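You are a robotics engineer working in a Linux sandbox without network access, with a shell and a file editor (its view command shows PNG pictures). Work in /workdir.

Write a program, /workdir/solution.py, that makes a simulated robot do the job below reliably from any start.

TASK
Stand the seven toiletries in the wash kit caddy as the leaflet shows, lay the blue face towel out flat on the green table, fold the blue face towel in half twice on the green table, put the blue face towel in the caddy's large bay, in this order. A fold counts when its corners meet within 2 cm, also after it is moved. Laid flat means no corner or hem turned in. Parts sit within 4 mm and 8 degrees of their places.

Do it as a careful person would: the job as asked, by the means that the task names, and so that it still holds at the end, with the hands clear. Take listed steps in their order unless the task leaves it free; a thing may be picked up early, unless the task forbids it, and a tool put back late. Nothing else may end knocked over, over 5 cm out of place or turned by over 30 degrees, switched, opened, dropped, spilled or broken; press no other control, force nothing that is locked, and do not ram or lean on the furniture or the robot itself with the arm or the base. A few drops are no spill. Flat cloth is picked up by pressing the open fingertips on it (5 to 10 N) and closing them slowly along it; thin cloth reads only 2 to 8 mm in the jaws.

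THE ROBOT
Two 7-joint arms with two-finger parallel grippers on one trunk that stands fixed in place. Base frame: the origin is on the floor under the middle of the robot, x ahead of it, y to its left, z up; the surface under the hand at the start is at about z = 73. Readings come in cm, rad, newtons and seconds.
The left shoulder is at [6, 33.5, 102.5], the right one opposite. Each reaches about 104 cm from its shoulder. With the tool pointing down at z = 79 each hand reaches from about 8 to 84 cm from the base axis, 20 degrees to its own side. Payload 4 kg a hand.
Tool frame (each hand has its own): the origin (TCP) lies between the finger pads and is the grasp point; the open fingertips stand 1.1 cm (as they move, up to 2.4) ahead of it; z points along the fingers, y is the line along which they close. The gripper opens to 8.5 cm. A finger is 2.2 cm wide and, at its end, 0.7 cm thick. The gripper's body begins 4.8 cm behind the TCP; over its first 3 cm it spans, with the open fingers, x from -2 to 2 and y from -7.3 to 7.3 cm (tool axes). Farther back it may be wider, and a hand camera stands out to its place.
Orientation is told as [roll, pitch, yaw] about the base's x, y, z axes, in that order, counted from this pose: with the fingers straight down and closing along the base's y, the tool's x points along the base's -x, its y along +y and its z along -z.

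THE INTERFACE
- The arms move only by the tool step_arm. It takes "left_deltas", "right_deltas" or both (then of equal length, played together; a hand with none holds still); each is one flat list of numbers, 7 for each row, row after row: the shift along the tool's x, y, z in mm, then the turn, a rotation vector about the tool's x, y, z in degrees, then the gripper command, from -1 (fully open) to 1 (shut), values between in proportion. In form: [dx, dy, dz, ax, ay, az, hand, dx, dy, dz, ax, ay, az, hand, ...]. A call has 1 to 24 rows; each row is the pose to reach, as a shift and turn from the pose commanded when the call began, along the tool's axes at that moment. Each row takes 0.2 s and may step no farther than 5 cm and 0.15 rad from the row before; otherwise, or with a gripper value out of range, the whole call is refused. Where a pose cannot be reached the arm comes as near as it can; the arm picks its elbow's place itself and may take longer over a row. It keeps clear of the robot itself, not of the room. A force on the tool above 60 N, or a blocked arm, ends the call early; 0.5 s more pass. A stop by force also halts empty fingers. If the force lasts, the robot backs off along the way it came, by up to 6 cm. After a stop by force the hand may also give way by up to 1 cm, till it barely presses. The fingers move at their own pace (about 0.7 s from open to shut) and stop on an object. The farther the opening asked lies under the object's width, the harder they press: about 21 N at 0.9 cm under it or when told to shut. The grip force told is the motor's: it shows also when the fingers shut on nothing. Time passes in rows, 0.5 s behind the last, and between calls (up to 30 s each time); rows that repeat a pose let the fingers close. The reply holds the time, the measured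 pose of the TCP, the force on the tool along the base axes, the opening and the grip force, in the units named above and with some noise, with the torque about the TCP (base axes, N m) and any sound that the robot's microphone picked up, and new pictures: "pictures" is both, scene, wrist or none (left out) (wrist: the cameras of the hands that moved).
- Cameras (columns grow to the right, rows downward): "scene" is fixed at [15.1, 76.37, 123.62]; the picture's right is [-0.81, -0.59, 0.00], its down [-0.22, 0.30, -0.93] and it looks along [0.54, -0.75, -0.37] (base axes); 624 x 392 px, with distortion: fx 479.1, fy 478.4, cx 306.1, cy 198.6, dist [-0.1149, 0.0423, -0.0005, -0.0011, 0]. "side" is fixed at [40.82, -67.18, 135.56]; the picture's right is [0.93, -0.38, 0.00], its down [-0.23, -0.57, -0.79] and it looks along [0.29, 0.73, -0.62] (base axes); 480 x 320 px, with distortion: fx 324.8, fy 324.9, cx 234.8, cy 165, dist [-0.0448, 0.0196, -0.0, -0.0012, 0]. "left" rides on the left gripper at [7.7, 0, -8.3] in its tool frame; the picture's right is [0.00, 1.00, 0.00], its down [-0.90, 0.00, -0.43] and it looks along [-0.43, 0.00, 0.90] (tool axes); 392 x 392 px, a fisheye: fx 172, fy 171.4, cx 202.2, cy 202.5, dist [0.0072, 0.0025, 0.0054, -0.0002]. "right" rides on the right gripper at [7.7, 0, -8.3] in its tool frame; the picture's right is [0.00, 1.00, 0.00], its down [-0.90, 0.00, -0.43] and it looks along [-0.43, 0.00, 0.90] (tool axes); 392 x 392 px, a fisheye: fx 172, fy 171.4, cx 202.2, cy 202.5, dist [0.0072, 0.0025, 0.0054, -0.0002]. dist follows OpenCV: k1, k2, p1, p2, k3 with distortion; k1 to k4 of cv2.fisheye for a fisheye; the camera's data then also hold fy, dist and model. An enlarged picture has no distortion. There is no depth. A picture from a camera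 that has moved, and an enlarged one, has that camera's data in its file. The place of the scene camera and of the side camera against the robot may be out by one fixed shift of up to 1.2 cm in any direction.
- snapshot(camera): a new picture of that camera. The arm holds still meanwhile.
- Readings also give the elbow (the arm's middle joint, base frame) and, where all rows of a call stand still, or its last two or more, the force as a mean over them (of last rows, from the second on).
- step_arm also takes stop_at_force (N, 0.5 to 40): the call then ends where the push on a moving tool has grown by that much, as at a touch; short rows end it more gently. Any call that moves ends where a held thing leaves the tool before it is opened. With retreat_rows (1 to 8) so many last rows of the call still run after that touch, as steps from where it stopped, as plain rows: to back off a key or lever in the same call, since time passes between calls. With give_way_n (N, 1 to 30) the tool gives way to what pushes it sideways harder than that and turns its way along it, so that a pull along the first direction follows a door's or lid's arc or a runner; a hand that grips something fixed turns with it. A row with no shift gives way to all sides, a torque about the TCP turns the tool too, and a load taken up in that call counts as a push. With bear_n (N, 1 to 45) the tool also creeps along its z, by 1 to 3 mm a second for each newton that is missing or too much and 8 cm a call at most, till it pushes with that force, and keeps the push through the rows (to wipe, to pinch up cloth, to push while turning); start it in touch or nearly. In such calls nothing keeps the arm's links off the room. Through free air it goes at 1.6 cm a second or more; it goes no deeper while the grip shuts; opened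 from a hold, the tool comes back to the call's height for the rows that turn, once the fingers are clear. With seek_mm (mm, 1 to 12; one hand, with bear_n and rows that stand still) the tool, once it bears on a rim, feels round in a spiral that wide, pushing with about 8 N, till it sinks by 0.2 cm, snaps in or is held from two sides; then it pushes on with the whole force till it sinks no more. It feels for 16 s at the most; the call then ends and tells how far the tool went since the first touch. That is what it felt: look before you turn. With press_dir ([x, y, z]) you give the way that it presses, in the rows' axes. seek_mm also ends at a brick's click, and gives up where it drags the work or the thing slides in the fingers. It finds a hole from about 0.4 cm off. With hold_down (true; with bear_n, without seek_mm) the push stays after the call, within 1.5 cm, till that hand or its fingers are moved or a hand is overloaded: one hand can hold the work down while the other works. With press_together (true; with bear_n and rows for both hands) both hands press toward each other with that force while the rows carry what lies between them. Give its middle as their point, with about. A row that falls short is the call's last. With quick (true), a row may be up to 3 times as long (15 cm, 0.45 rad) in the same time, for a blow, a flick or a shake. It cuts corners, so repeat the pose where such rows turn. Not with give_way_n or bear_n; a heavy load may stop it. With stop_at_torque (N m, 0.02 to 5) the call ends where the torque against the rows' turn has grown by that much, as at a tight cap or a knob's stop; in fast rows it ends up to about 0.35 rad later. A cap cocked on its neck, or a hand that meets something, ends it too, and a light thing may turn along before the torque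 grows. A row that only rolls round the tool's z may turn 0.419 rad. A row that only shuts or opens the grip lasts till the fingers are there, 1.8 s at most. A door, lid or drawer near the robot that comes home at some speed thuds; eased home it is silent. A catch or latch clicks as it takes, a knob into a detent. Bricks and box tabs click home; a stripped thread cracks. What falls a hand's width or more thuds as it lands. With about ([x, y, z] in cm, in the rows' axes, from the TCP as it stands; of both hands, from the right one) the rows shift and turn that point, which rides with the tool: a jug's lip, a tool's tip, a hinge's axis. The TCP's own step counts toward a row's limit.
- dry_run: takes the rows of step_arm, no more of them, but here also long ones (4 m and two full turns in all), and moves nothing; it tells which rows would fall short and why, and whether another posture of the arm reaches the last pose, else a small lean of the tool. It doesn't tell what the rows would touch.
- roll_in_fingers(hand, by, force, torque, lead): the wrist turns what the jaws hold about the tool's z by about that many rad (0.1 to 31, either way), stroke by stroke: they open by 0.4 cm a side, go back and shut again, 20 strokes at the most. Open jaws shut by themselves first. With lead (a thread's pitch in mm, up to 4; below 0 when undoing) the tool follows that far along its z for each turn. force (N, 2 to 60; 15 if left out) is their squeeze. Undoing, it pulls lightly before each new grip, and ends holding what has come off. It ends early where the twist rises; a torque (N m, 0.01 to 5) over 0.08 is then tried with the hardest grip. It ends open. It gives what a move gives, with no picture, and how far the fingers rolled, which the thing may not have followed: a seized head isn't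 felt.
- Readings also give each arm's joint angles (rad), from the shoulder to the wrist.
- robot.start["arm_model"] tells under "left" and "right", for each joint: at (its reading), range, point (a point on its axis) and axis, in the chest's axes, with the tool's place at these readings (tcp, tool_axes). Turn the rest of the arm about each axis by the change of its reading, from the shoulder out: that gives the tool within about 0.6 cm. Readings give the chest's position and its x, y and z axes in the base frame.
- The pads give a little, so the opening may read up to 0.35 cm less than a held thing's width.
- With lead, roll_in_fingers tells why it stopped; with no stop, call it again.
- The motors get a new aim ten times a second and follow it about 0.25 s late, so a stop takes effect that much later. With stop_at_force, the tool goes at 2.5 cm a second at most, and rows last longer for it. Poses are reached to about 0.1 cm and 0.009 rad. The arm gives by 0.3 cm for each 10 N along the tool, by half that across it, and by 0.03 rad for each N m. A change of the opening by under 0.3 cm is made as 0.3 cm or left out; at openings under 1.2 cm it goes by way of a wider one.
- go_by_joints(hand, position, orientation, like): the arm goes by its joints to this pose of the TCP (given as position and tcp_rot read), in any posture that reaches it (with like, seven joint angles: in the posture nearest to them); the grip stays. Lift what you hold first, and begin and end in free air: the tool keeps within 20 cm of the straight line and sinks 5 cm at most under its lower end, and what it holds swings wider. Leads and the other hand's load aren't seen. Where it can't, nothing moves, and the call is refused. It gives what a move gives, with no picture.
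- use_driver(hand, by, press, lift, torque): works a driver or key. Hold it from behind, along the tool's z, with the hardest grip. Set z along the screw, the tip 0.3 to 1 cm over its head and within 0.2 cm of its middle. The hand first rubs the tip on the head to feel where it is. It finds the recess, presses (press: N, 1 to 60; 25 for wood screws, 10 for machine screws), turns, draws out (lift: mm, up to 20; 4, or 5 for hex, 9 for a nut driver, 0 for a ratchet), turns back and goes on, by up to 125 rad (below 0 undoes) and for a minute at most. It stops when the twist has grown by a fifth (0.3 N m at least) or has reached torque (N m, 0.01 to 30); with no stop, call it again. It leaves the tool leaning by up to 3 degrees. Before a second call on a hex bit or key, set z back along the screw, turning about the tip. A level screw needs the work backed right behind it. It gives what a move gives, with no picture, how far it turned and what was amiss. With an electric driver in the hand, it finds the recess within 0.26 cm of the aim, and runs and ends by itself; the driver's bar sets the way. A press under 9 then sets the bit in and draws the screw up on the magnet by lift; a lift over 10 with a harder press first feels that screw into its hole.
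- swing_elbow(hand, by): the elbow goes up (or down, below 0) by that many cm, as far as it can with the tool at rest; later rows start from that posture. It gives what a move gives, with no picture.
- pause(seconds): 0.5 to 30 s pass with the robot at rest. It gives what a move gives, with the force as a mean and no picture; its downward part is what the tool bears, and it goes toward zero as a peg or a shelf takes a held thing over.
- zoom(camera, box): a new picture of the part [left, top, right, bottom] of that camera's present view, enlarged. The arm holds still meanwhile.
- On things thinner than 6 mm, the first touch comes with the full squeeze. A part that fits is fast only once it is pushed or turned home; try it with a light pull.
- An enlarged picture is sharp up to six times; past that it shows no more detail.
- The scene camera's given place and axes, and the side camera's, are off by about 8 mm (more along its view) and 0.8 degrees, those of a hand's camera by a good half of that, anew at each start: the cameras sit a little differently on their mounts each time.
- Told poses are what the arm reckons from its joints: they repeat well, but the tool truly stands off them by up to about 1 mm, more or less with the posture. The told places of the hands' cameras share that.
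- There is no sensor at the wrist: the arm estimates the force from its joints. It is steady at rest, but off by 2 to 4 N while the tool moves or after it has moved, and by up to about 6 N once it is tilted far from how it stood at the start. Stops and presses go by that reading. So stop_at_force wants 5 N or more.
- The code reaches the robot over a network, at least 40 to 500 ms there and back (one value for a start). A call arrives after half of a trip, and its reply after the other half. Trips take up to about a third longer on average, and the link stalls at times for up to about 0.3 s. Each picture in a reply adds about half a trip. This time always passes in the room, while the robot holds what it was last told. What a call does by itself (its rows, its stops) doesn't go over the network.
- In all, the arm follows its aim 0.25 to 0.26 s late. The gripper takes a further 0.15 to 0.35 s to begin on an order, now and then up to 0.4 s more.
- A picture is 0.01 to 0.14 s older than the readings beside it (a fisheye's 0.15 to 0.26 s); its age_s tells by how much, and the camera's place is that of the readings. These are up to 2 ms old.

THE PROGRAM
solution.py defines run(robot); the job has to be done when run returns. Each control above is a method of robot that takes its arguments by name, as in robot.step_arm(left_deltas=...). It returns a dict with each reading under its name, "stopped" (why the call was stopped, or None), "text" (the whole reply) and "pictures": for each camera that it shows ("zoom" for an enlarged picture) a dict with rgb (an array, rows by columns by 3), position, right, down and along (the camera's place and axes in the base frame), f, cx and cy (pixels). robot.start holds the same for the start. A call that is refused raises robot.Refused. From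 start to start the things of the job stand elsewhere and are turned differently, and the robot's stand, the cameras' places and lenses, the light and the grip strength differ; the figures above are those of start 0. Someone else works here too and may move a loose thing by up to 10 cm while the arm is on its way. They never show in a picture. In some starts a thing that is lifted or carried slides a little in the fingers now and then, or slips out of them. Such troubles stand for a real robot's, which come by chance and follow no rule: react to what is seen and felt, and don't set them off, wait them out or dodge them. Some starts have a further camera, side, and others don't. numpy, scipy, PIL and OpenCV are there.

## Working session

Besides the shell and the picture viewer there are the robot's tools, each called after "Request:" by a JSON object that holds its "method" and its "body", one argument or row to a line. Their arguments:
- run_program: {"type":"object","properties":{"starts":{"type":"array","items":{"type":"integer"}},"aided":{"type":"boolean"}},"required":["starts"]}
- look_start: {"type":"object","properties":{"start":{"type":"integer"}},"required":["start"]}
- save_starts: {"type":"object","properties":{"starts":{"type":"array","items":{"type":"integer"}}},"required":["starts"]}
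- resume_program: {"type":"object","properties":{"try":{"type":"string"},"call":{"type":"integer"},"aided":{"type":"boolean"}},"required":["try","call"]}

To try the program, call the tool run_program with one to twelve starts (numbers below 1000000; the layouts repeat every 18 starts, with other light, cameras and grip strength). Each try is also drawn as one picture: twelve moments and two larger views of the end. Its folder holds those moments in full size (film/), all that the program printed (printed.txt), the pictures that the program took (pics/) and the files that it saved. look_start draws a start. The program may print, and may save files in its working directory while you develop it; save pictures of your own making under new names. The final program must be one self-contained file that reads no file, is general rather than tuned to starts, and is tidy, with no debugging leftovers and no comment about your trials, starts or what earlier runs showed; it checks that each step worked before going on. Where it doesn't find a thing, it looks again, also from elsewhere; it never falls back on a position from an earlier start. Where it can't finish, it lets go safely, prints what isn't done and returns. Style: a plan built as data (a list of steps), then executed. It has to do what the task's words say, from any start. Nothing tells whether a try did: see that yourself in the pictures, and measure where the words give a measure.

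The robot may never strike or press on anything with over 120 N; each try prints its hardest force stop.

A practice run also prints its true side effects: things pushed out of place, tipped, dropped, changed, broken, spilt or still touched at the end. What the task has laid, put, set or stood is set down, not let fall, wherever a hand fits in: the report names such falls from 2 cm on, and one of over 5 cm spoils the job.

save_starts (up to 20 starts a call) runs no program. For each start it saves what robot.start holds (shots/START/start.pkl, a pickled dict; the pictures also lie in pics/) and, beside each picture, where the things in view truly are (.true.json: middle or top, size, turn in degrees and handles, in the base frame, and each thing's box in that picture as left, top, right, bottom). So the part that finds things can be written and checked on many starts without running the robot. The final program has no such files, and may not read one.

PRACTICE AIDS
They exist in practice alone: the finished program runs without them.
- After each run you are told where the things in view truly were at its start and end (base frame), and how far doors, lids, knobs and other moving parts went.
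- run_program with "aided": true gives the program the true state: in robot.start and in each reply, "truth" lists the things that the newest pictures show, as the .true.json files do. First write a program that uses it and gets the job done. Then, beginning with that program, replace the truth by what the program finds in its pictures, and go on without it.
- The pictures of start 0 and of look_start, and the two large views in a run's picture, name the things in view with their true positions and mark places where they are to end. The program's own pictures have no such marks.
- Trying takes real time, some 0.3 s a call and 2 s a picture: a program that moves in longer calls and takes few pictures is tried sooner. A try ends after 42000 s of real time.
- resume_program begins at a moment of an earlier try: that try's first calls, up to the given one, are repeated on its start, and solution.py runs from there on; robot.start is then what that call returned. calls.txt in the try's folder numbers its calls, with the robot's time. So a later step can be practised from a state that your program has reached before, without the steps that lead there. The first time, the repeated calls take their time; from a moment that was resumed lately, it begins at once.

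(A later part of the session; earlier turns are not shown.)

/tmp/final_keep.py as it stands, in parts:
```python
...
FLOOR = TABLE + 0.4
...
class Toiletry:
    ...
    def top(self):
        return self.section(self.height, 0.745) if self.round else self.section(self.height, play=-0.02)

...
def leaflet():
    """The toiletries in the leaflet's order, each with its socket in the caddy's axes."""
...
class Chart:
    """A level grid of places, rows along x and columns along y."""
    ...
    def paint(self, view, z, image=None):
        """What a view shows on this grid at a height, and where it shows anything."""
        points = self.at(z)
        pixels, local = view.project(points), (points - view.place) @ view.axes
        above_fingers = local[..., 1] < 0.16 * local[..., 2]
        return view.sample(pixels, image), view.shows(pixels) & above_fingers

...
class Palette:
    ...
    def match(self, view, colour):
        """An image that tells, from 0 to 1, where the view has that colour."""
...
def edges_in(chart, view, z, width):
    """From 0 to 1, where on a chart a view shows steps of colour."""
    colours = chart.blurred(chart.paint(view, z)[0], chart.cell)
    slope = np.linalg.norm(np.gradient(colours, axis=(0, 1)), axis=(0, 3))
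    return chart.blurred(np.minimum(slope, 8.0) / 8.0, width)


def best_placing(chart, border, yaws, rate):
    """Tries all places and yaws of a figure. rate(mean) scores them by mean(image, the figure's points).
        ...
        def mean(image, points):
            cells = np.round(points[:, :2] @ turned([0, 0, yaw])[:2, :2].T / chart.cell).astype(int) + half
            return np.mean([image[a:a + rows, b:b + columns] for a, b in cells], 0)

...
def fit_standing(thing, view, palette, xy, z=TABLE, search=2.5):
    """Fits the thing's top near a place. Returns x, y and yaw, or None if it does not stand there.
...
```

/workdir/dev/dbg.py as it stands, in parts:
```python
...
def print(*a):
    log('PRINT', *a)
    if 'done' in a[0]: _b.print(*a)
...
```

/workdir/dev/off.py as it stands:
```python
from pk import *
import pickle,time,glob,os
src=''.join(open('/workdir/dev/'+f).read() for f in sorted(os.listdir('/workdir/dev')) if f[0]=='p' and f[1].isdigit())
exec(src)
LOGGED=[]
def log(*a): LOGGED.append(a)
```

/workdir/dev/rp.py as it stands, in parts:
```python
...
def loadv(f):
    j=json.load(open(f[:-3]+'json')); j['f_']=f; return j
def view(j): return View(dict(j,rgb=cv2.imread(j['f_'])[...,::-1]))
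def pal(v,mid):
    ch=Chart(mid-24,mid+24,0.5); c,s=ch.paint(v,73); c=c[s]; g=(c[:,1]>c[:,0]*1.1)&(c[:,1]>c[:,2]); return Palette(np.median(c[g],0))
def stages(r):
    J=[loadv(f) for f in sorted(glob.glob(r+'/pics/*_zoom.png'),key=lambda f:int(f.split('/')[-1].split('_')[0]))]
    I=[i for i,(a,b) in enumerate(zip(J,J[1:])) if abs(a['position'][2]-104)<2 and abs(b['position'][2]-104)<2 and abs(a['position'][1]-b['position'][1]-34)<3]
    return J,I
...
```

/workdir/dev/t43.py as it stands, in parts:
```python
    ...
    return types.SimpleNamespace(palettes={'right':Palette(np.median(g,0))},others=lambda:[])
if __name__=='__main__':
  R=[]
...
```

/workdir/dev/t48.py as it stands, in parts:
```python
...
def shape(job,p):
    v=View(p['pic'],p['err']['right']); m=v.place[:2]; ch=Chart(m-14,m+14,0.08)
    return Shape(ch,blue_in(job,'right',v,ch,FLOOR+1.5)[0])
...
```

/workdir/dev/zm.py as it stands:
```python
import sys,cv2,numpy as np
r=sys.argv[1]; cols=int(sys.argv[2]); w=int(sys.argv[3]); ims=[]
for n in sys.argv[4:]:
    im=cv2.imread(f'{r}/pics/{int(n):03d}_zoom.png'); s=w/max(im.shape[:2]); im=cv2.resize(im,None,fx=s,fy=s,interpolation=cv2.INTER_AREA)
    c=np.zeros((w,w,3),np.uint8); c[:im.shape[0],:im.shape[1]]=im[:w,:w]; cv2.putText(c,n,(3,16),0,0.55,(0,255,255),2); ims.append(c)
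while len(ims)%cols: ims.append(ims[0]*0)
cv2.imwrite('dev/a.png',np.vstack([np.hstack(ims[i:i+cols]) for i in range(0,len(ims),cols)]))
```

View /workdir/dev/a.png

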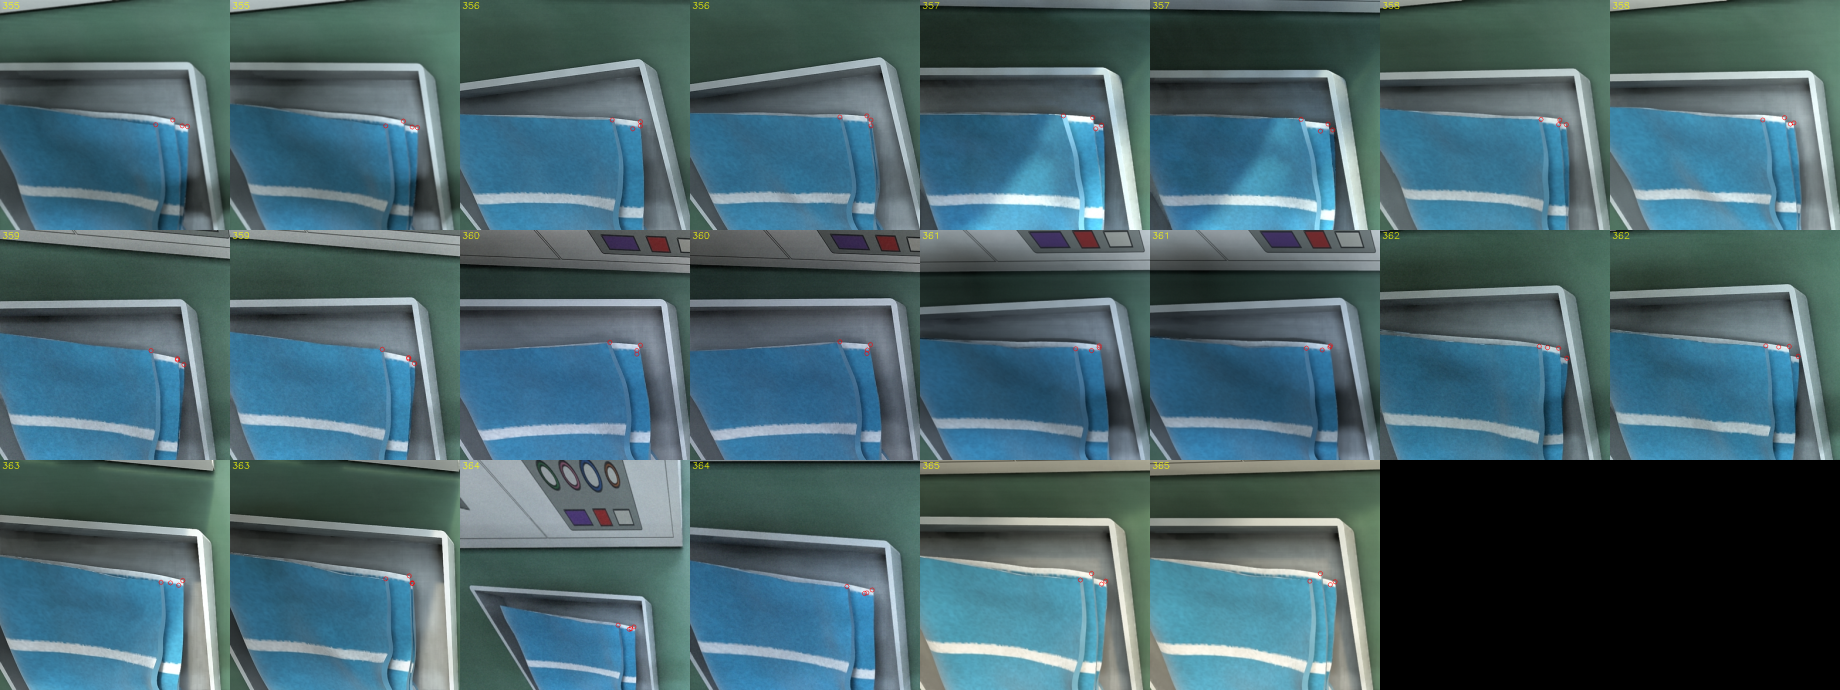

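```bash
cd /workdir; sed -i 's/{int(n):03d}/{int(n)+1:03d}/' dev/zm.py; python3 dev/zm.py runs/030_start385 8 200 96 115 119 122 125 129 132 135 138 142 163 166 169 173 188 191 194 198 214 217 220 224 240 243 246 250 253 257 260 263 266 269 272 276 279 283 286 289 292 295
```

```text
[ WARN:0@0.004] global loadsave.cpp:275 findDecoder imread_('runs/030_start385/pics/097_zoom.png'): can't open/read file: check file path/integrity
Traceback (most recent call last):
  File "/workdir/dev/zm.py", line 4, in <module>
    im=cv2.imread(f'{r}/pics/{int(n)+1:03d}_zoom.png'); s=w/max(im.shape[:2]); im=cv2.resize(im,None,fx=s,fy=s,interpolation=cv2.INTER_AREA)
                                                                ^^^^^^^^
AttributeError: 'NoneType' object has no attribute 'shape'
```

View /workdir/dev/a.png

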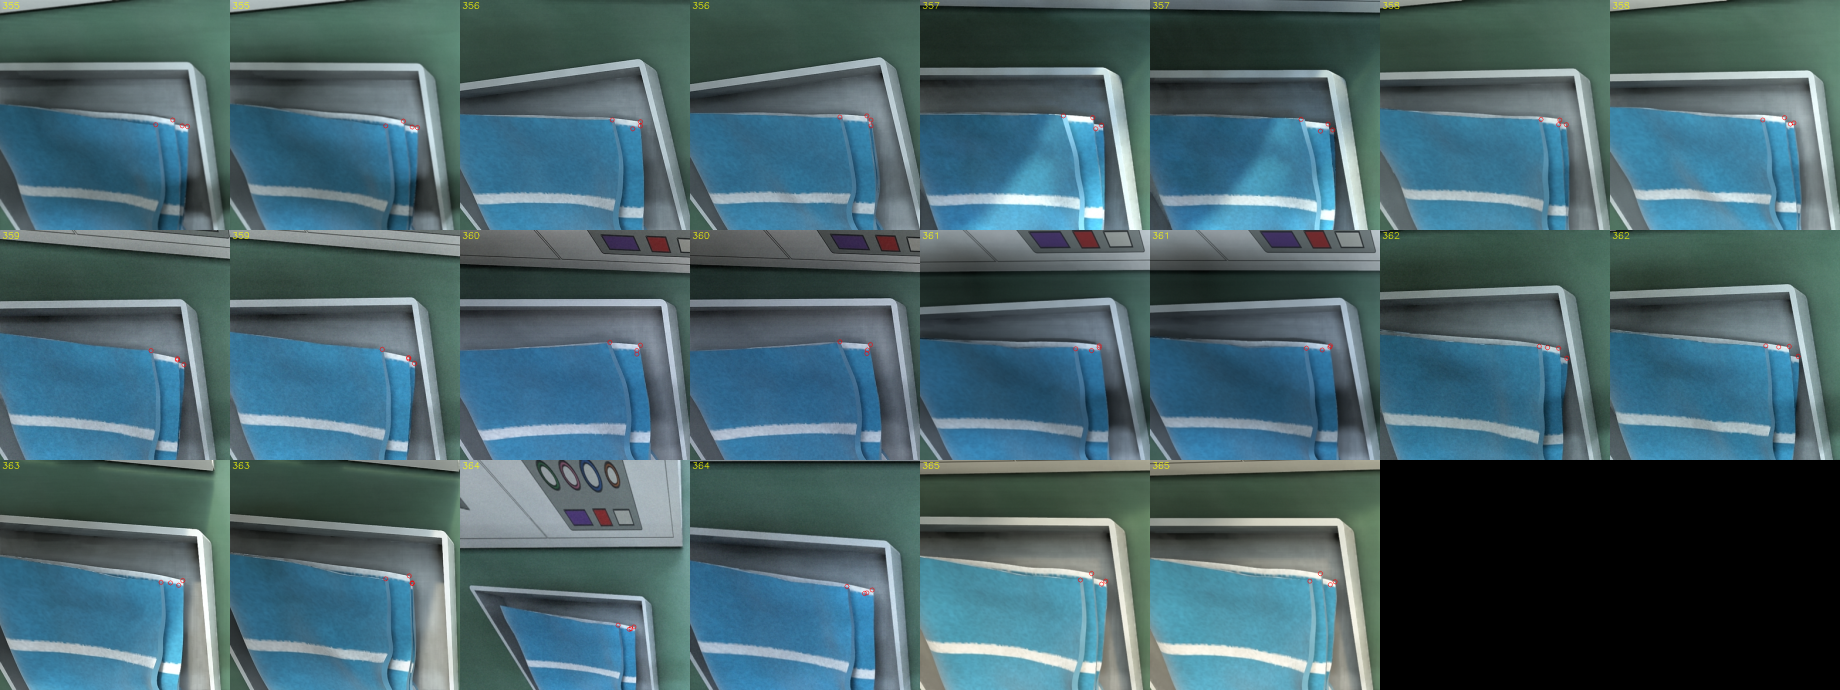

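```bash
cd /workdir; cat > dev/zm.py <<'E'
import sys,cv2,glob,numpy as np
def files(r):
    F=sorted(glob.glob(r+'/pics/*_zoom.png'),key=lambda f:int(f.split('/')[-1].split('_')[0]))
    C=[int(l.split()[0]) for l in open(r+'/calls.txt') if l.split()[-1]=='zoom']
    assert len(F)==len(C),(len(F),len(C))
    return dict(zip(C,F))
if __name__=='__main__':
  r=sys.argv[1]; cols=int(sys.argv[2]); w=int(sys.argv[3]); ims=[]; F=files(r)
  for n in sys.argv[4:]:
    im=cv2.imread(F[int(n)]); s=w/max(im.shape[:2]); im=cv2.resize(im,None,fx=s,fy=s,interpolation=cv2.INTER_AREA)
    c=np.zeros((w,w,3),np.uint8); c[:im.shape[0],:im.shape[1]]=im[:w,:w]; cv2.putText(c,n,(3,16),0,0.55,(0,255,255),2); ims.append(c)
  while len(ims)%cols: ims.append(ims[0]*0)
  cv2.imwrite('dev/a.png',np.vstack([np.hstack(ims[i:i+cols]) for i in range(0,len(ims),cols)])); print('ok')
E
python3 dev/zm.py runs/030_start385 8 200 96 115 119 122 125 129 132 135 138 142 163 166 169 173 188 191 194 198 214 217 220 224 240 243 246 250 253 257 260 263 266 269 272 276 279 283 286 289 292 295
```

```text
ok
```

View /workdir/dev/a.png

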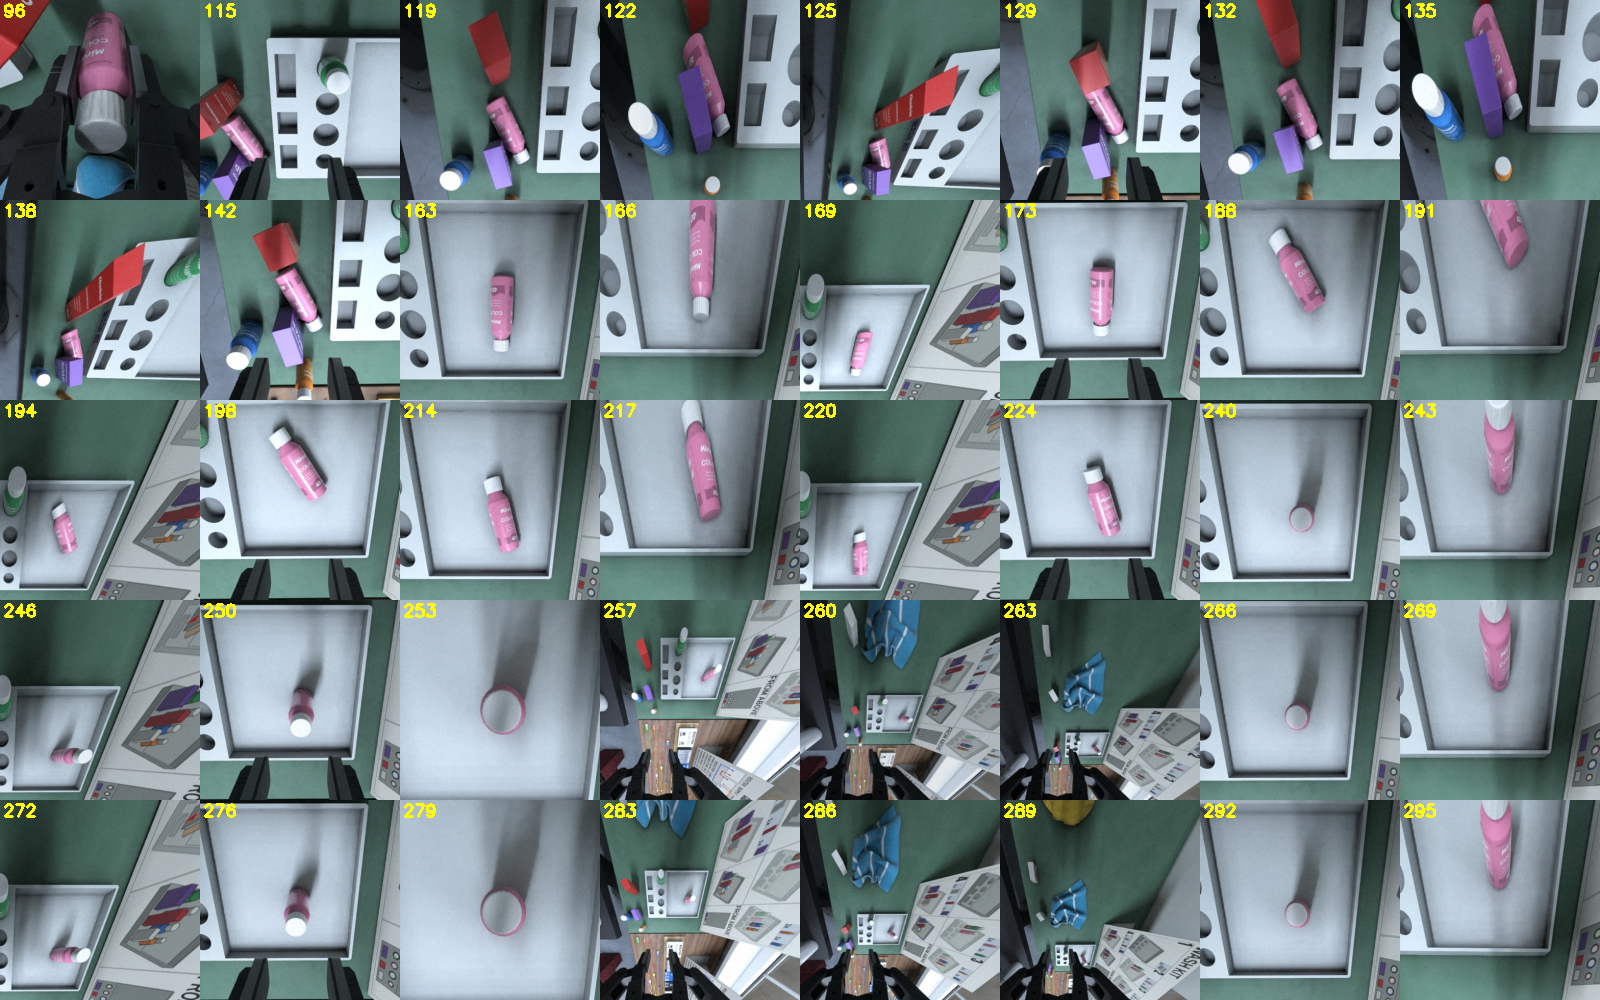

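```bash
cd /workdir; cat dev/p3_*.py
```

```text
# ---------------------------------------------------------------- the things of the job

TABLE = 73.0
FLOOR = TABLE + 0.4
RIM = TABLE + 2.4
CAP = 1.4
CADDY_SIZE = (28.2, 19.8)
BAY_MIDDLE, BAY_SIZE = (4.8, 0.0), (17.4, 18.6)
TABLE_GREEN = np.array([0.76, 1.0, 0.89])
COLOURS = {  # hue, how far it may differ, least saturation
    "green": (140, 22, 0.45), "pink": (322, 22, 0.18), "blue": (217, 11, 0.55), "orange": (32, 16, 0.45),
    "purple": (260, 24, 0.25), "red": (2, 16, 0.42), "towel": (200, 14, 0.38), "table": (144, 38, 0.15)}


class Toiletry:
    """A bottle or a box. Its own axes: x along its width, z up from the middle of its foot."""

    def __init__(self, name, colour, size, socket):
        self.name, self.colour, self.size, self.socket = name, colour, np.array(size), socket
        self.height = size[2]
        self.round = name.endswith("bottle")
        self.top_colour = "white" if self.round else colour
        self.foot, self.axes = None, np.eye(3)
        self.likely, self.patches, self.blocked, self.stowed = [], [], [], False

    def blocked_at(self, yaw):
        """How often the fingers were stopped on their way round it at about this yaw."""
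        return sum(abs(wrapped(yaw - tried)) < 0.8 for tried in self.blocked)

    def has_fallen(self):
        return self.axes[2, 2] < 0.98

    def middle(self):
        return self.foot + self.axes[:, 2] * self.height / 2

    def level_side(self):
        """Which of its own x and y lies level, when it has fallen over."""
        return int(np.abs(self.axes[2, :2]).argmin())

    def lying_width(self):
        return self.size[0 if self.round else self.level_side()]

    def section(self, z, scale=1.0, play=0.0):
        if self.round:
            return ring([0.0, 0.0, z], scale * self.size[0] / 2 + play)
        return rectangle([0.0, 0.0, z], scale * self.size[:2] + 2 * play)

    def top(self):
        return self.section(self.height, 0.745) if self.round else self.section(self.height, play=-0.02)

    def outline(self, eye):
        """Its clear edges, seen from a point above and beside it, in its own axes."""
        def facing(section):
            return ((eye - section[:, 0]) * np.cross(section[:, 1], UP)).sum(1) > 0

        base, front = self.section(0.03), facing(self.section(0.0))
        edges = [self.top(), base[front], base[front]]
        if self.round:
            edges.append(self.section(self.height - CAP, 0.75)[front])
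        for index in np.flatnonzero(front != np.roll(front, 1)):
            low = (base[index - 1, 0] + base[index, 0]) / 2
            if not self.round:
                low[:2] = np.sign(low[:2]) * self.size[:2] / 2
            edges.append(stroke(low, low + UP * (self.height - 3.0), 12))
        return np.vstack(edges)

    def face(self, eye):
        """Points all over the side that is turned toward a point, in its own axes."""
        heights = np.arange(0.25, self.height - 0.3, 0.1)
        across, z = (grid.ravel() for grid in np.meshgrid(np.linspace(-1, 1, 17), heights))
        if self.round:
            radius = self.size[0] / 2 * np.interp(self.height - z, [CAP, CAP + 0.5, CAP + 1.3], [0.74, 0.88, 1.0])
            return np.vstack([radius * heading(angle_of(eye) + 0.85 * across), z]).T
        front = np.eye(2)[np.abs(eye[:2]).argmax()] * np.sign(eye[:2])
        return np.column_stack([(front + 0.8 * np.outer(across, left_of(front))) * self.size[:2] / 2, z])

    def hull(self):
        """Points all round it, where it now is."""
        rounds = [self.section(z)[:, 0] for z in np.linspace(0.0, self.height, 7)]
        if not self.round:
            rounds.append(block([0, 0, self.height / 2], self.size / 2))
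        return np.vstack(rounds) @ self.axes.T + self.foot

    def skin(self):
        """Points on the edges of its coloured part, in its own axes."""
        if self.round:
            rings = ((0.0, 0.88), (0.4, 0.96), (self.height - CAP - 1.3, 0.96), (self.height - CAP - 0.1, 0.54))
            return np.vstack([self.section(z, scale)[::2, 0] for z, scale in rings])
        grid = lattice((0.25, 0.5, 0.25), (2, 1, 2))
        return (grid[(np.abs(grid) == 0.5).sum(1) > 1] + 0.5 * UP) * self.size

    def stand(self, xy, yaw=0.0, z=TABLE):
        self.foot, self.axes = np.array([xy[0], xy[1], z]), turned([0.0, 0.0, yaw])

    def set_middle(self, middle, axes):
        self.foot, self.axes = middle - axes[:, 2] * self.height / 2, axes


def lying_axes(yaw, side):
    """The axes of a thing that lies flat with its top toward yaw, and with its x (side 0) or its y level."""
    along = np.append(heading(yaw), 0.0)
    return np.column_stack([UP, np.cross(along, UP), along] if side else [np.cross(UP, along), UP, along])


def leaflet():
    """The toiletries in the leaflet's order, each with its socket in the caddy's axes."""
    return [Toiletry("shampoo bottle", "green", (2.8, 2.8, 8.8), (-6.9, 6.6)),
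            Toiletry("cologne bottle", "pink", (2.8, 2.8, 8.8), (-6.9, 2.1)),
            Toiletry("mouthwash bottle", "blue", (3.3, 3.3, 7.8), (-6.9, -2.4)),
            Toiletry("lotion bottle", "orange", (2.4, 2.4, 8.0), (-6.9, -6.8)),
            Toiletry("soap box", "purple", (5.0, 2.2, 7.2), (-12.1, 5.6)),
            Toiletry("talc box", "white", (3.8, 2.2, 7.6), (-12.1, -6.0)),
            Toiletry("toothpaste box", "red", (3.0, 2.4, 10.5), (-12.1, -0.6))]


class Caddy:
    """Its own axes: x from the sockets toward the large bay, the origin in its middle."""

    def __init__(self, toiletries):
        self.toiletries = toiletries
        self.place, self.known = np.zeros(3), False

    def set_at(self, place):
        """Notes a new place for it and for what stands in it."""
        self.place, self.known = place, True
        for thing in self.toiletries:
            if thing.stowed:
                thing.stand(self.at(thing.socket), place[2] + np.pi / 2, FLOOR)

    def at(self, spot, z=RIM):
        return np.append(self.place[:2] + turned([0, 0, self.place[2]])[:2, :2] @ spot, z)

    def own(self, points):
        return (np.asarray(points)[..., :2] - self.place[:2]) @ turned([0, 0, self.place[2]])[:2, :2]

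    def covers(self, points, margin=0.0):
        return (np.abs(self.own(points)) < np.array(CADDY_SIZE) / 2 + margin).all(-1)

    def in_bay(self, points, margin=0.0):
        return (np.abs(self.own(points) - BAY_MIDDLE) < np.array(BAY_SIZE) / 2 + margin).all(-1)

    def levels(self, xy):
        """The heights at which a thing might rest there."""
        return [FLOOR] if self.in_bay(xy) else [RIM, FLOOR] if self.covers(xy) else [TABLE]

    def hull(self):
        """Points all over its deck and the tops of its walls."""
        spots = lattice(np.array(CADDY_SIZE) / 96, (48, 48))
        spots = spots[(np.abs(spots - BAY_MIDDLE) > np.array(BAY_SIZE) / 2 - 0.1).any(1)]
        return spots[::3] @ turned([0, 0, self.place[2]]).T[:2] + self.at((0.0, 0.0))

    def sockets(self, toiletries):
        return [reverse(placed(thing.section(0.0, play=0.09), [*thing.socket, 0.0], turned([0, 0, np.pi / 2])))
                for thing in toiletries]

    def edges(self):
        """The rims of the empty sockets and of the deck round them."""
        near, far, half = -CADDY_SIZE[0] / 2, BAY_MIDDLE[0] - BAY_SIZE[0] / 2, CADDY_SIZE[1] / 2
        deck = rectangle([(near + far) / 2, 0.0, 0.0], (far - near, 2 * half), 16, 1.0)
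        return np.vstack([deck, *self.sockets(thing for thing in self.toiletries if not thing.stowed)])

    def creases(self):
        """Its sockets, and the upper and lower edges of its walls, each as the points at its ends."""
        frames = [block([*middle, 0.0], [size[0] / 2, size[1] / 2, 0.0])[[0, 2, 6, 4, 0]] - depth * UP
                  for middle, size, deep in (((0, 0), CADDY_SIZE, 2.4), (BAY_MIDDLE, BAY_SIZE, 2.0))
                  for depth in (0, deep)]
        parts = [frame[k:k + 2] for frame in frames for k in range(4)]
        parts += [rim[:, 0] for rim in self.sockets(self.toiletries)]
        return [part @ turned([0, 0, self.place[2]]).T + self.at((0.0, 0.0)) for part in parts]

    def laid(self, outline, place=None):
        x, y, yaw = self.place if place is None else place
        return placed(outline, [x, y, RIM], turned([0.0, 0.0, yaw]))

    def stencil(self, yaw, cell):
        """How the caddy looks from above: light, with darker sockets, on a dark ground."""
        half = int(19 / cell)
        image = np.zeros((2 * half + 1,) * 2, np.float32)
        shapes = [(rectangle([0, 0, 0], CADDY_SIZE, spare=0.0), 1.0),
                  *((socket, 0.0) for socket in self.sockets(self.toiletries))]
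        for outline, value in shapes:
            cells = self.laid(outline, (0.0, 0.0, yaw))[:, 0, 1::-1] / cell + half
            cv2.fillPoly(image, [np.int32(np.round(cells * 16))], value, shift=4)
        return image


class Chart:
    """A level grid of places, rows along x and columns along y."""

    def __init__(self, low, high, cell):
        self.low, self.cell = np.array(low, float), cell
        self.xy = np.dstack(np.meshgrid(*(np.arange(a, b, cell) for a, b in zip(low, high)), indexing="ij"))

    def at(self, z):
        return np.dstack([self.xy, np.full(self.xy.shape[:2], z)])

    def paint(self, view, z, image=None):
        """What a view shows on this grid at a height, and where it shows anything."""
        points = self.at(z)
        pixels, local = view.project(points), (points - view.place) @ view.axes
        above_fingers = local[..., 1] < 0.16 * local[..., 2]
        return view.sample(pixels, image), view.shows(pixels) & above_fingers

    def blurred(self, image, radius):
        return cv2.GaussianBlur(np.float32(image), (0, 0), radius / self.cell)

    def grown(self, mask, by):
        """The mask, grown or (below 0) shrunk by so much."""
        if by < 0:
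            return ~self.grown(~mask, -by)
        return cv2.distanceTransform(np.uint8(~mask), cv2.DIST_L2, 5) * self.cell <= by

    def value(self, image, xy):
        """The image's values at places."""
        return ndimage.map_coordinates(np.float32(image), np.moveaxis((xy - self.low) / self.cell, -1, 0), order=1)

    def peaks(self, scores, count, apart):
        scores = scores.copy()
        for _ in range(count):
            index = np.unravel_index(scores.argmax(), scores.shape)
            yield self.xy[index], float(scores[index])
            scores[np.linalg.norm(self.xy - self.xy[index], axis=2) < apart] = -np.inf


class Palette:
    """Tells colours apart, with the camera's cast taken out by the green of the table."""

    def __init__(self, table_colour=TABLE_GREEN):
        self.gain = np.float32(TABLE_GREEN * table_colour[1] / table_colour)

    def match(self, view, colour):
        """An image that tells, from 0 to 1, where the view has that colour."""
        rgb = cv2.GaussianBlur(np.float32(view.rgb), (0, 0), 0.6)
        burnt_out, glaring = np.clip((rgb.min(2, keepdims=True) - 215) / 30, 0, 1), rgb.max(2) > 240
        rgb = rgb * (self.gain + burnt_out * (1 - self.gain)) / 255
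        hue, saturation, value = np.moveaxis(cv2.cvtColor(rgb, cv2.COLOR_RGB2HSV), -1, 0)
        if colour == "white":
            bright = np.clip(1.1 * np.median(value), 0.3, 0.45)
            return np.clip((0.2 - saturation) / 0.06, 0, 1) * np.clip((value - bright) / 0.12, 0, 1)
        middle, width, least = COLOURS[colour]
        return (np.clip(3 - 3 * np.abs(wrapped(hue - middle, 360)) / (1.2 * width + 18 * glaring), 0, 1)
                * np.clip((saturation - least) / 0.1 + 0.5, 0, 1) * (value > 0.12))


def spot_caddy(caddy, view):
    """The caddy's rough place in a wide picture, and how well it matches."""
    chart = Chart((10, -75), (105, 45), 0.3)
    colours, seen = chart.paint(view, RIM)
    light = colours.min(2)
    light = np.where(seen, light, np.median(light[seen])).astype(np.float32)
    light = chart.blurred(light, 0.2) - 0.8 * chart.blurred(light, 2.5)
    best = (-1.0, None)
    for yaw in np.arange(-np.pi, np.pi, 0.04):
        stencil = caddy.stencil(yaw, chart.cell)
        stencil = chart.blurred(stencil, 0.2) - 0.8 * chart.blurred(stencil, 2.5)
        _, score, _, (column, row) = cv2.minMaxLoc(cv2.matchTemplate(light, stencil, cv2.TM_CCOEFF_NORMED))
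        if score > best[0]:
            best = (score, np.append(chart.xy[row + len(stencil) // 2, column + len(stencil) // 2], yaw))
    return best[1], best[0]


def standing_scores(thing, views, chart, palette):
    """For each place, how much the views look as if the thing stood there."""
    tops, bodies, shadows, counts = [], [], [], []
    radius = 0.37 * thing.size[0] if thing.round else 0.5 * thing.size[1]
    for view in views:
        colour = palette.match(view, thing.colour)
        top, seen = chart.paint(view, TABLE + thing.height, palette.match(view, thing.top_colour))
        tops.append(seen * (chart.blurred(top, 0.6 * radius) - 0.7 * chart.blurred(top, 1.2 * thing.size[0])))
        column = [chart.paint(view, TABLE + z, colour)[0] for z in np.linspace(1, thing.height - 1.5, 4)]
        bodies.append(seen * chart.blurred(np.mean(column, 0), 0.5 * thing.size[1]))
        shadows.append(np.where(seen, top, 1.0))
        counts.append(seen)
    count = np.maximum(np.sum(counts, 0), 1.5)
    common = chart.blurred(np.min(shadows, 0) * np.any(counts, 0), 1.2)
    around = np.max([np.roll(common, np.round(5.5 * heading(angle) / chart.cell).astype(int), (0, 1))
                     for angle in np.arange(0, 2 * np.pi, 0.5)], 0)
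    return np.maximum(np.sum(tops, 0) / count, 0) * np.sqrt(np.sum(bodies, 0) / count) * (1 - 0.85 * around)


def colour_scores(colour, views, chart, palette):
    """For each place, how much the views agree that something of a colour lies there."""
    colours, seen = zip(*(chart.paint(view, TABLE + 1.8, palette.match(view, colour)) for view in views))
    return chart.blurred(np.sum(np.multiply(colours, seen), 0) / np.maximum(np.sum(seen, 0), 1.5), 1.0)


def edges_in(chart, view, z, width):
    """From 0 to 1, where on a chart a view shows steps of colour."""
    colours = chart.blurred(chart.paint(view, z)[0], chart.cell)
    slope = np.linalg.norm(np.gradient(colours, axis=(0, 1)), axis=(0, 3))
    return chart.blurred(np.minimum(slope, 8.0) / 8.0, width)


def best_placing(chart, border, yaws, rate):
    """Tries all places and yaws of a figure. rate(mean) scores them by mean(image, the figure's points).

    Returns the best x, y and yaw, and all that `rate` gives there; its first item is the score.
    """
    half, best = int(border / chart.cell), None
    rows, columns = np.array(chart.xy.shape[:2]) - 2 * half
    for yaw in yaws:
        def mean(image, points):
            cells = np.round(points[:, :2] @ turned([0, 0, yaw])[:2, :2].T / chart.cell).astype(int) + half
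            return np.mean([image[a:a + rows, b:b + columns] for a, b in cells], 0)

        rated = np.array(rate(mean))
        row, column = np.unravel_index(rated[0].argmax(), (rows, columns))
        if best is None or rated[0, row, column] > best[1][0]:
            best = np.append(chart.xy[row + half, column + half], yaw), rated[:, row, column]
    return best


def search_pose(costs_of, middle, axes, spread, count, flip=1):
    """A random search, by ever smaller steps, for the pose of least cost: that cost, its middle and its axes."""
    chance = np.random.default_rng(0)
    middles, turns = np.broadcast_to(middle, (count, 3)), np.broadcast_to(axes, (count, 3, 3))
    for step in np.geomspace(spread, 0.02, 36):
        middles = middles + chance.normal(size=(count, 3)) * step
        turns = turned(chance.normal(size=(count, 3)) * step * 0.4) @ turns
        costs = costs_of(middles, turns)
        fittest = np.argsort(costs)[:count // 5].repeat(5)
        middles, turns = middles[fittest], turns[fittest]
        turns[1::5] *= flip
    return costs.min(), middles[0], turns[0]


def edge_merit(views, face, placings):
    """How clearly the views show all four sides of a rectangle, for many placings of it."""
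    sides = np.sort([np.mean([sharpness(view, edge, points) for view in views], 0)
                     for edge, points in zip(np.split(face, 4), np.split(placings, 4, 1))], 0)
    return np.tensordot([0.3, 0.3, 0.2, 0.2], sides, 1)


def fit_pale(thing, views, xy, search):
    """Fits a pale box that lies or leans near a place by the edges of its upper face; the first view is from above.

    Returns its middle and axes, or None.
    """
    rough, fits = [], []
    for side, yaw in itertools.product((0, 1), np.arange(0, np.pi, 0.06)):
        face = rectangle([0.0, 0.0, thing.size[1 - side] / 2], (thing.height, thing.size[side]), 8, 0.4)
        face = placed(face, np.zeros(3), lying_axes(0.0, side).T)
        middles = lattice((0.2, 0.2, 0.0), (5 * search, 5 * search, 0)) + [*xy, FLOOR + thing.size[1 - side] / 2]
        laid = placed(face, middles.mean(0), lying_axes(yaw, side))
        merits = edge_merit(views[:1], laid, (laid[:, 0] - middles.mean(0)) + middles[:, None])
        rough.append((merits.max(), face, middles[merits.argmax()], lying_axes(yaw, side)))
    for _, face, middle, axes in sorted(rough, key=lambda each: -each[0])[:8]:
        def costs_of(middles, turns):
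            points = face[:, 0] @ np.swapaxes(turns, 1, 2) + middles[:, None]
            astray = np.maximum(np.linalg.norm(middles - middle - UP, axis=1) - 2.0, 0)
            return astray - edge_merit(views, placed(face, middle, axes), points)

        fits.append(search_pose(costs_of, middle, axes, 0.6, 400))
    cost, middle, axes = min(fits, key=lambda fit: fit[0])
    log('fit_pale',np.round([f[0] for f in fits],2),middle,axes[:,2])  #DBG
    return (middle, axes) if cost < -0.54 else None


def patch_in(view, palette, colour, xy):
    """The pixels of the largest patch of a colour round a place, and their size there."""
    scale = (np.append(xy, RIM) - view.place) @ view.axes[:, 2] / view.focal[0]
    near = view.covered_by([block([*xy, RIM + 2.5], [6.5, 6.5, 5.0])])
    mask = ndimage.binary_opening(palette.match(view, colour) * near > 0.45)
    mask &= largest(ndimage.binary_dilation(mask, iterations=int(0.5 / scale) + 1))
    return np.argwhere(mask)[:, ::-1], scale


def fit_fallen(thing, views, palette, xy):
    """Fits a coloured thing, in any pose near a place, to how far its colour reaches all ways in several views.

    Returns its middle and axes, or None.
    """
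    ways, skin, reaches = heading(np.arange(20) * np.pi / 10), thing.skin(), []
    for view in views:
        pixels, scale = patch_in(view, palette, thing.colour, xy)
        if len(pixels) * scale ** 2 > 2.0:
            reaches.append((view, (pixels @ ways).max(0) + 0.5, scale))
    if len(reaches) < 2:
        return None
    centre = skin.mean(0)

    def costs_of(middles, turns):
        points = (skin - centre) @ np.swapaxes(turns, 1, 2) + middles[:, None]
        misses = np.hstack([((view.project(points) @ ways).max(1) - reach) * scale for view, reach, scale in reaches])
        return np.log1p(np.abs(misses) / 0.2).mean(1) + 0.3 * np.maximum(TABLE - points[..., 2].min(1), 0)

    any_turns = turned(np.random.default_rng(1).normal(size=(900, 3)) * 3)
    cost, middle, axes = search_pose(costs_of, np.append(xy, RIM + 1.0), any_turns, 1.0, 900, flip=(1, -1, -1))
    log('fit_fallen',thing.name,middle,axes[:,2],round(cost,3))  #DBG
    if thing.round:
        level = unit(np.cross(UP, axes[:, 2]))
        axes = np.column_stack([level, np.cross(axes[:, 2], level), axes[:, 2]])
    return (middle + axes[:, 2] * (thing.height / 2 - centre[2]), axes) if cost < 1.0 else None


def band_at_foot(thing, view):
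    """How much darker a view shows a box's face at its foot, where its dark band belongs, than farther up."""
    toward_eye = np.sign((view.place - thing.foot) @ thing.axes[:, 1])

    def light(low, high):
        points = [(x * thing.size[0], toward_eye * thing.size[1] / 2, z)
                  for x in np.linspace(-0.42, 0.42, 9) for z in np.linspace(low, high, 5)]
        return np.log(np.median(view.sample(view.project(np.array(points) @ thing.axes.T + thing.foot)).max(1)) + 10)

    facing = abs(unit(view.place - thing.middle()) @ thing.axes[:, 1])
    return (light(2.1, 2.9) - light(0.25, 0.9)) * facing


def fit_standing(thing, view, palette, xy, z=TABLE, search=2.5):
    """Fits the thing's top near a place. Returns x, y and yaw, or None if it does not stand there.

    A box whose whole top fits is known by its size, also where glare or shade hides its colour.
    """
    chart = Chart(np.array(xy) - search - 4, np.array(xy) + search + 4, 0.06)
    edges, rim = edges_in(chart, view, z + thing.height, 0.08), thing.top()[:, 0]
    lid = chart.paint(view, z + thing.height, palette.match(view, thing.top_colour))[0]
    rough, _ = best_placing(
        chart, 4.0, [0.0] if thing.round else np.arange(0, np.pi, 0.06),
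        lambda mean: [mean(edges, rim) + mean(lid - edges, 0.6 * rim) - 0.3 * mean(lid, 1.25 * rim)])
    found, share = fit_outlines(
        lambda p: [(view, placed(thing.top(), [p[0], p[1], z], turned([0, 0, p[2]])))],
        rough, (0.2, 0.12), spread=(1, 1, 0.01 if thing.round else 1))
    log('fit_standing',thing.name,found,round(share,2))  #DBG
    if share > 0.9 and not thing.round:
        return found
    fits = share > (0.45 if thing.round else 0.6)
    return found if fits and shows_colours(thing, view, palette, [*found[:2], z], found[2]) else None


def shows_colours(thing, view, palette, foot, yaw):
    """Whether the view has the thing's colours where it would stand."""
    def share(points, colour):
        return view.sample(view.project(points @ turned([0, 0, yaw]).T + foot), palette.match(view, colour)).mean()

    body = np.vstack([thing.section(thing.height - depth, 0.93)[:, 0] for depth in (2.7, 4.0)])
    log('colours',round(share(thing.top()[:, 0] * [0.7, 0.7, 1], thing.top_colour),2),round(share(body, thing.colour),2))  #DBG
    return (share(thing.top()[:, 0] * [0.7, 0.7, 1], thing.top_colour) > 0.65
            and (not thing.round or share(body, thing.colour) > 0.06))


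def still_stands(thing, view, palette):
    """Whether a close view shows the thing's top where it was measured."""
    top = placed(thing.top(), thing.foot, thing.axes)
    _, share = fit_outlines(lambda p: [(view, placed(top, [*p, 0.0], np.eye(3)))], (0, 0), (0.3, 0.12), spread=(1, 1))
    inside = (top[:, 0] + top[:, 0].mean(0)) / 2
    log('still',round(share,2),view.sample(view.project(inside), palette.match(view, "table")).mean())  #DBG
    return share > 0.45 and view.sample(view.project(inside), palette.match(view, "table")).mean() < 0.6


def fit_gripped(thing, view):
    """The foot of a thing that stands between the closed fingers, as the hand's camera sees it."""
    outline = placed(thing.outline((view.place - thing.foot) @ thing.axes), thing.foot, thing.axes)
    shifts = lattice((0.02, 0.02, 0.0), (15, 15, 0))
    scores = sharpness(view, outline, outline[:, 0] + shifts[:, None])
    return thing.foot + shifts[np.argmax(scores - 0.25 * np.linalg.norm(shifts, axis=1))]


def print_of(view, points):
    """The fine pattern, such as lettering, that a view shows at the points; scaled to unit length."""
    scale = np.linalg.norm(points.reshape(-1, 3)[0] - view.place) / view.focal[0]
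    image = np.sqrt(np.float32(view.rgb)).mean(2)
    image = cv2.GaussianBlur(image, (0, 0), 0.04 / scale) - cv2.GaussianBlur(image, (0, 0), 0.13 / scale)
    values = np.tanh(view.sample(view.project(points), image) / 0.5)
    return values / np.linalg.norm(values, axis=-1, keepdims=True)
```

```bash
cd /workdir/dev; cat > t50.py <<'E'
from rp import *
from zm import files
np.set_printoptions(precision=2)
F=files('/workdir/runs/030_start385')
v0=view(loadv(F[7])); P=pal(v0,np.array([53.,-10]))
th=leaflet()[1]
for n in (253,279,305,331,335):
    if n not in F: continue
    v=view(loadv(F[n])); LOGGED.clear()
    print(n,v.place,fit_standing(th,v,P,v.place[:2],FLOOR),LOGGED, P.gain)
v=view(loadv(F[253]))
cv2.imwrite('a.png',np.hstack([v.rgb[...,::-1]]+[np.uint8(255*P.match(v,c))[...,None].repeat(3,2) for c in ('white','pink')]))
E
python3 t50.py
```

```text
253 [ 59.86 -23.05  99.2 ] None [('fit_standing', 'cologne bottle', array([ 62.23, -20.61,  -0.  ]), 0.12)] [1.01 1.   0.93]
279 [ 59.81 -23.18  99.2 ] None [('fit_standing', 'cologne bottle', array([ 62.05, -21.06,   0.  ]), 0.16)] [1.01 1.   0.93]
305 [ 59.7  -23.15  99.1 ] [ 59.37 -23.49  -0.  ] [('fit_standing', 'cologne bottle', array([ 59.37, -23.49,  -0.  ]), 0.72), ('colours', np.float32(0.95), np.float32(0.41))] [1.01 1.   0.93]
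331 [ 59.8  -23.15  99.21] None [('fit_standing', 'cologne bottle', array([ 62.17, -20.91,   0.  ]), 0.12)] [1.01 1.   0.93]
335 [ 28.11 -31.43  99.07] None [('fit_standing', 'cologne bottle', array([ 27.66, -31.53,  -0.  ]), 0.47), ('colours', np.float32(1.0), np.float32(0.0))] [1.01 1.   0.93]
```

View /workdir/dev/a.png

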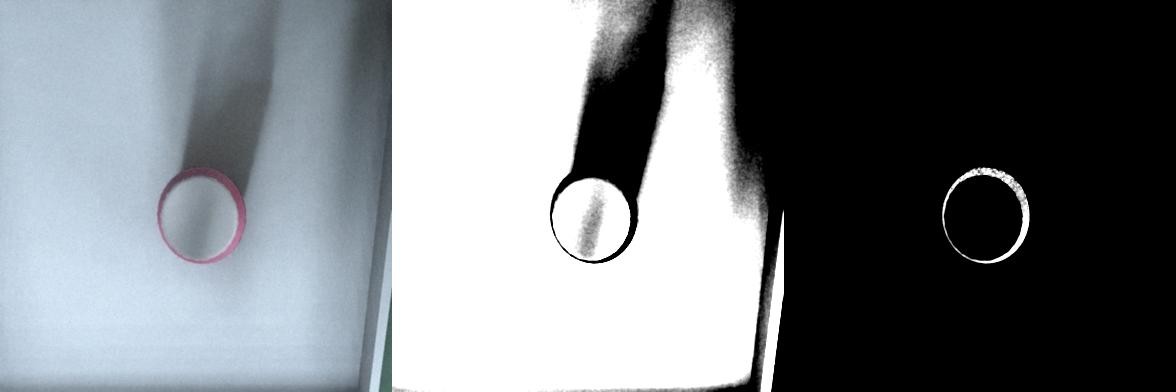

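```bash
cd /workdir/dev; cat >> t50.py <<'E'
for n in (253,279,305,331):
  v=view(loadv(F[n])); xy=v.place[:2]; z=FLOOR
  chart = Chart(np.array(xy) - 6.5, np.array(xy) + 6.5, 0.06)
  edges, rim = edges_in(chart, v, z + th.height, 0.08), th.top()[:, 0]
  lid = chart.paint(v, z + th.height, P.match(v, 'white'))[0]
  r,sc=best_placing(chart,4.0,[0.0],lambda mean:[mean(edges,rim),mean(lid,.6*rim),mean(edges,.6*rim),mean(lid,1.25*rim)])
  print(n,r,sc, v.rgb.shape)
  r,sc=best_placing(chart,4.0,[0.0],lambda mean:[mean(edges, rim) + mean(lid - edges, 0.6 * rim) - 0.3 * mean(lid, 1.25 * rim),mean(edges,rim),mean(lid,.6*rim),mean(edges,.6*rim),mean(lid,1.25*rim)])
  print('   ',r,sc)
E
python3 t50.py | tail -8; cat p2_*.py
```

```text
253 [ 59.36 -23.49   0.  ] [0.95 0.94 0.68 0.67] (392, 392, 3)
    [ 62.12 -20.67   0.  ] [1.15 0.64 0.99 0.34 0.46]
279 [ 59.31 -23.44   0.  ] [0.95 0.9  0.66 0.61] (392, 392, 3)
    [ 62.07 -20.8    0.  ] [1.16 0.63 0.99 0.34 0.44]
305 [ 59.32 -23.47   0.  ] [0.94 0.93 0.59 0.66] (392, 392, 3)
    [ 59.5  -23.41   0.  ] [1.13 0.88 0.92 0.54 0.43]
331 [ 59.36 -23.47   0.  ] [0.94 0.88 0.63 0.7 ] (392, 392, 3)
    [ 62.06 -20.83   0.  ] [1.15 0.63 0.99 0.34 0.43]


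# ---------------------------------------------------------------- fitting outlines to pictures

def ring(middle, radius, count=32):
    """Points on a level circle, and the directions along it (counterclockwise)."""
    outward = heading(np.linspace(0, 2 * np.pi, count, endpoint=False)).T
    flat = np.zeros((count, 1))
    return np.stack([middle + np.hstack([radius * outward, flat]), np.hstack([left_of(outward.T).T, flat])], 1)


def stroke(start, end, count=8, spare=0.25):
    """Points on a straight edge, and the direction along it."""
    start, end = np.asarray(start, float), np.asarray(end, float)
    along = unit(end - start)
    points = np.linspace(start + spare * along, end - spare * along, count)
    return np.stack([points, np.tile(along, (count, 1))], 1)


def rectangle(middle, size, count=8, spare=0.25):
    corners = middle + np.array([[1, -1, 0], [1, 1, 0], [-1, 1, 0], [-1, -1, 0]]) * [size[0] / 2, size[1] / 2, 0]
    return np.vstack([stroke(corners[k - 1], corners[k], count, spare) for k in range(4)])


def reverse(outline):
    return outline * [[1.0], [-1.0]]


def placed(outline, origin, axes):
    return outline @ axes.T + [origin, np.zeros(3)]


class Trace:
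    """Where a picture shows an outline: the first clear step of colour, coming from its left side."""

    def __init__(self, view, outline, reach):
        points = outline[:, 0]
        pixels = view.project(points)
        along = view.project(points + 0.01 * outline[:, 1]) - pixels
        self.across = -left_of(-along.T).T / np.linalg.norm(along, axis=1, keepdims=True)
        self.scale = np.abs((points - view.place) @ view.axes[:, 2]) / view.focal[0]
        span = int(np.clip(reach / np.median(self.scale), 2, 60)) + 3
        steps = np.arange(-span, span + 1)
        lines = pixels[:, None] + steps[:, None] * self.across[:, None]
        beside = left_of(self.across.T).T[:, None]
        colours = np.mean([view.sample(lines + k * beside) for k in (-2, -1, 0, 1, 2)], 0)
        change = np.linalg.norm(colours[:, 2:] - colours[:, :-2], axis=2)
        before = np.cumsum(np.maximum(change - 8, 0), 1)
        merit = np.minimum(change, 40 + 0.1 * change)[:, 2:-1] - 0.5 * before[:, :-3]
        rows, best = np.arange(len(points)), merit.argmax(1) + 2
        for _ in range(2):
            best = np.clip(best + (change[rows, best + 1] > change[rows, best]), 1, change.shape[1] - 2)
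        low, peak, high = (change[rows, best + k] for k in (-1, 0, 1))
        offset = steps[best + 1] + np.clip(0.5 * (high - low) / np.maximum(2 * peak - low - high, 1e-6), -1, 1)
        self.pixels = pixels + offset[:, None] * self.across
        self.inside = view.shows(lines[:, 0]) & view.shows(lines[:, -1])
        self.found = self.inside & (peak > 12)

    def misses(self, view, outline):
        """How far each point of the outline lies from the traced edge."""
        return ((view.project(outline[:, 0]) - self.pixels) * self.across).sum(1) * self.scale * self.found


def fit_outlines(scene, guess, reaches, spread=None):
    """Tunes the numbers for which scene(numbers) gives pairs of a view and an outline.

    Returns the numbers and the share of the outlines that then lies on an edge.
    """
    numbers = guess = np.array(guess, float)
    weight = 0.0 if spread is None else 0.02 / np.asarray(spread)
    for reach in reaches:
        traces = [Trace(view, outline, reach) for view, outline in scene(numbers)]

        def misses(values):
            return np.concatenate([trace.misses(*pair) for trace, pair in zip(traces, scene(values))])

        numbers = least_squares(lambda values: np.r_[misses(values), (values - guess) * weight], numbers,
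                                loss="cauchy", f_scale=max(0.02, reach / 5), max_nfev=25).x
    found = np.concatenate([trace.found for trace in traces])
    inside = np.concatenate([trace.inside for trace in traces])
    near = np.abs(misses(numbers)) < np.maximum(0.06, np.concatenate([trace.scale for trace in traces]))
    return numbers, float((found & near).sum() / max(inside.sum(), 0.5 * len(inside)))


def sharpness(view, outline, placings):
    """Rates many placings of an outline's points by the steps of colour across it."""
    along = view.project(outline[:, 0] + 0.01 * outline[:, 1]) - view.project(outline[:, 0])
    x, y = left_of(along.T) / np.linalg.norm(along, axis=1)
    steps = (view.sample(view.project(placings), view.slopes) * np.column_stack([x * x, 2 * x * y, y * y])).sum(-1)
    return (1 - 0.35 / (np.sqrt(np.abs(steps)) + 0.35)).mean(-1)


def lattice(steps, counts):
    """All combinations of up to so many steps either way."""
    rows = (step * np.arange(-count, count + 1) for step, count in zip(steps, counts))
    return np.stack(np.meshgrid(*rows), -1).reshape(-1, len(steps))
```

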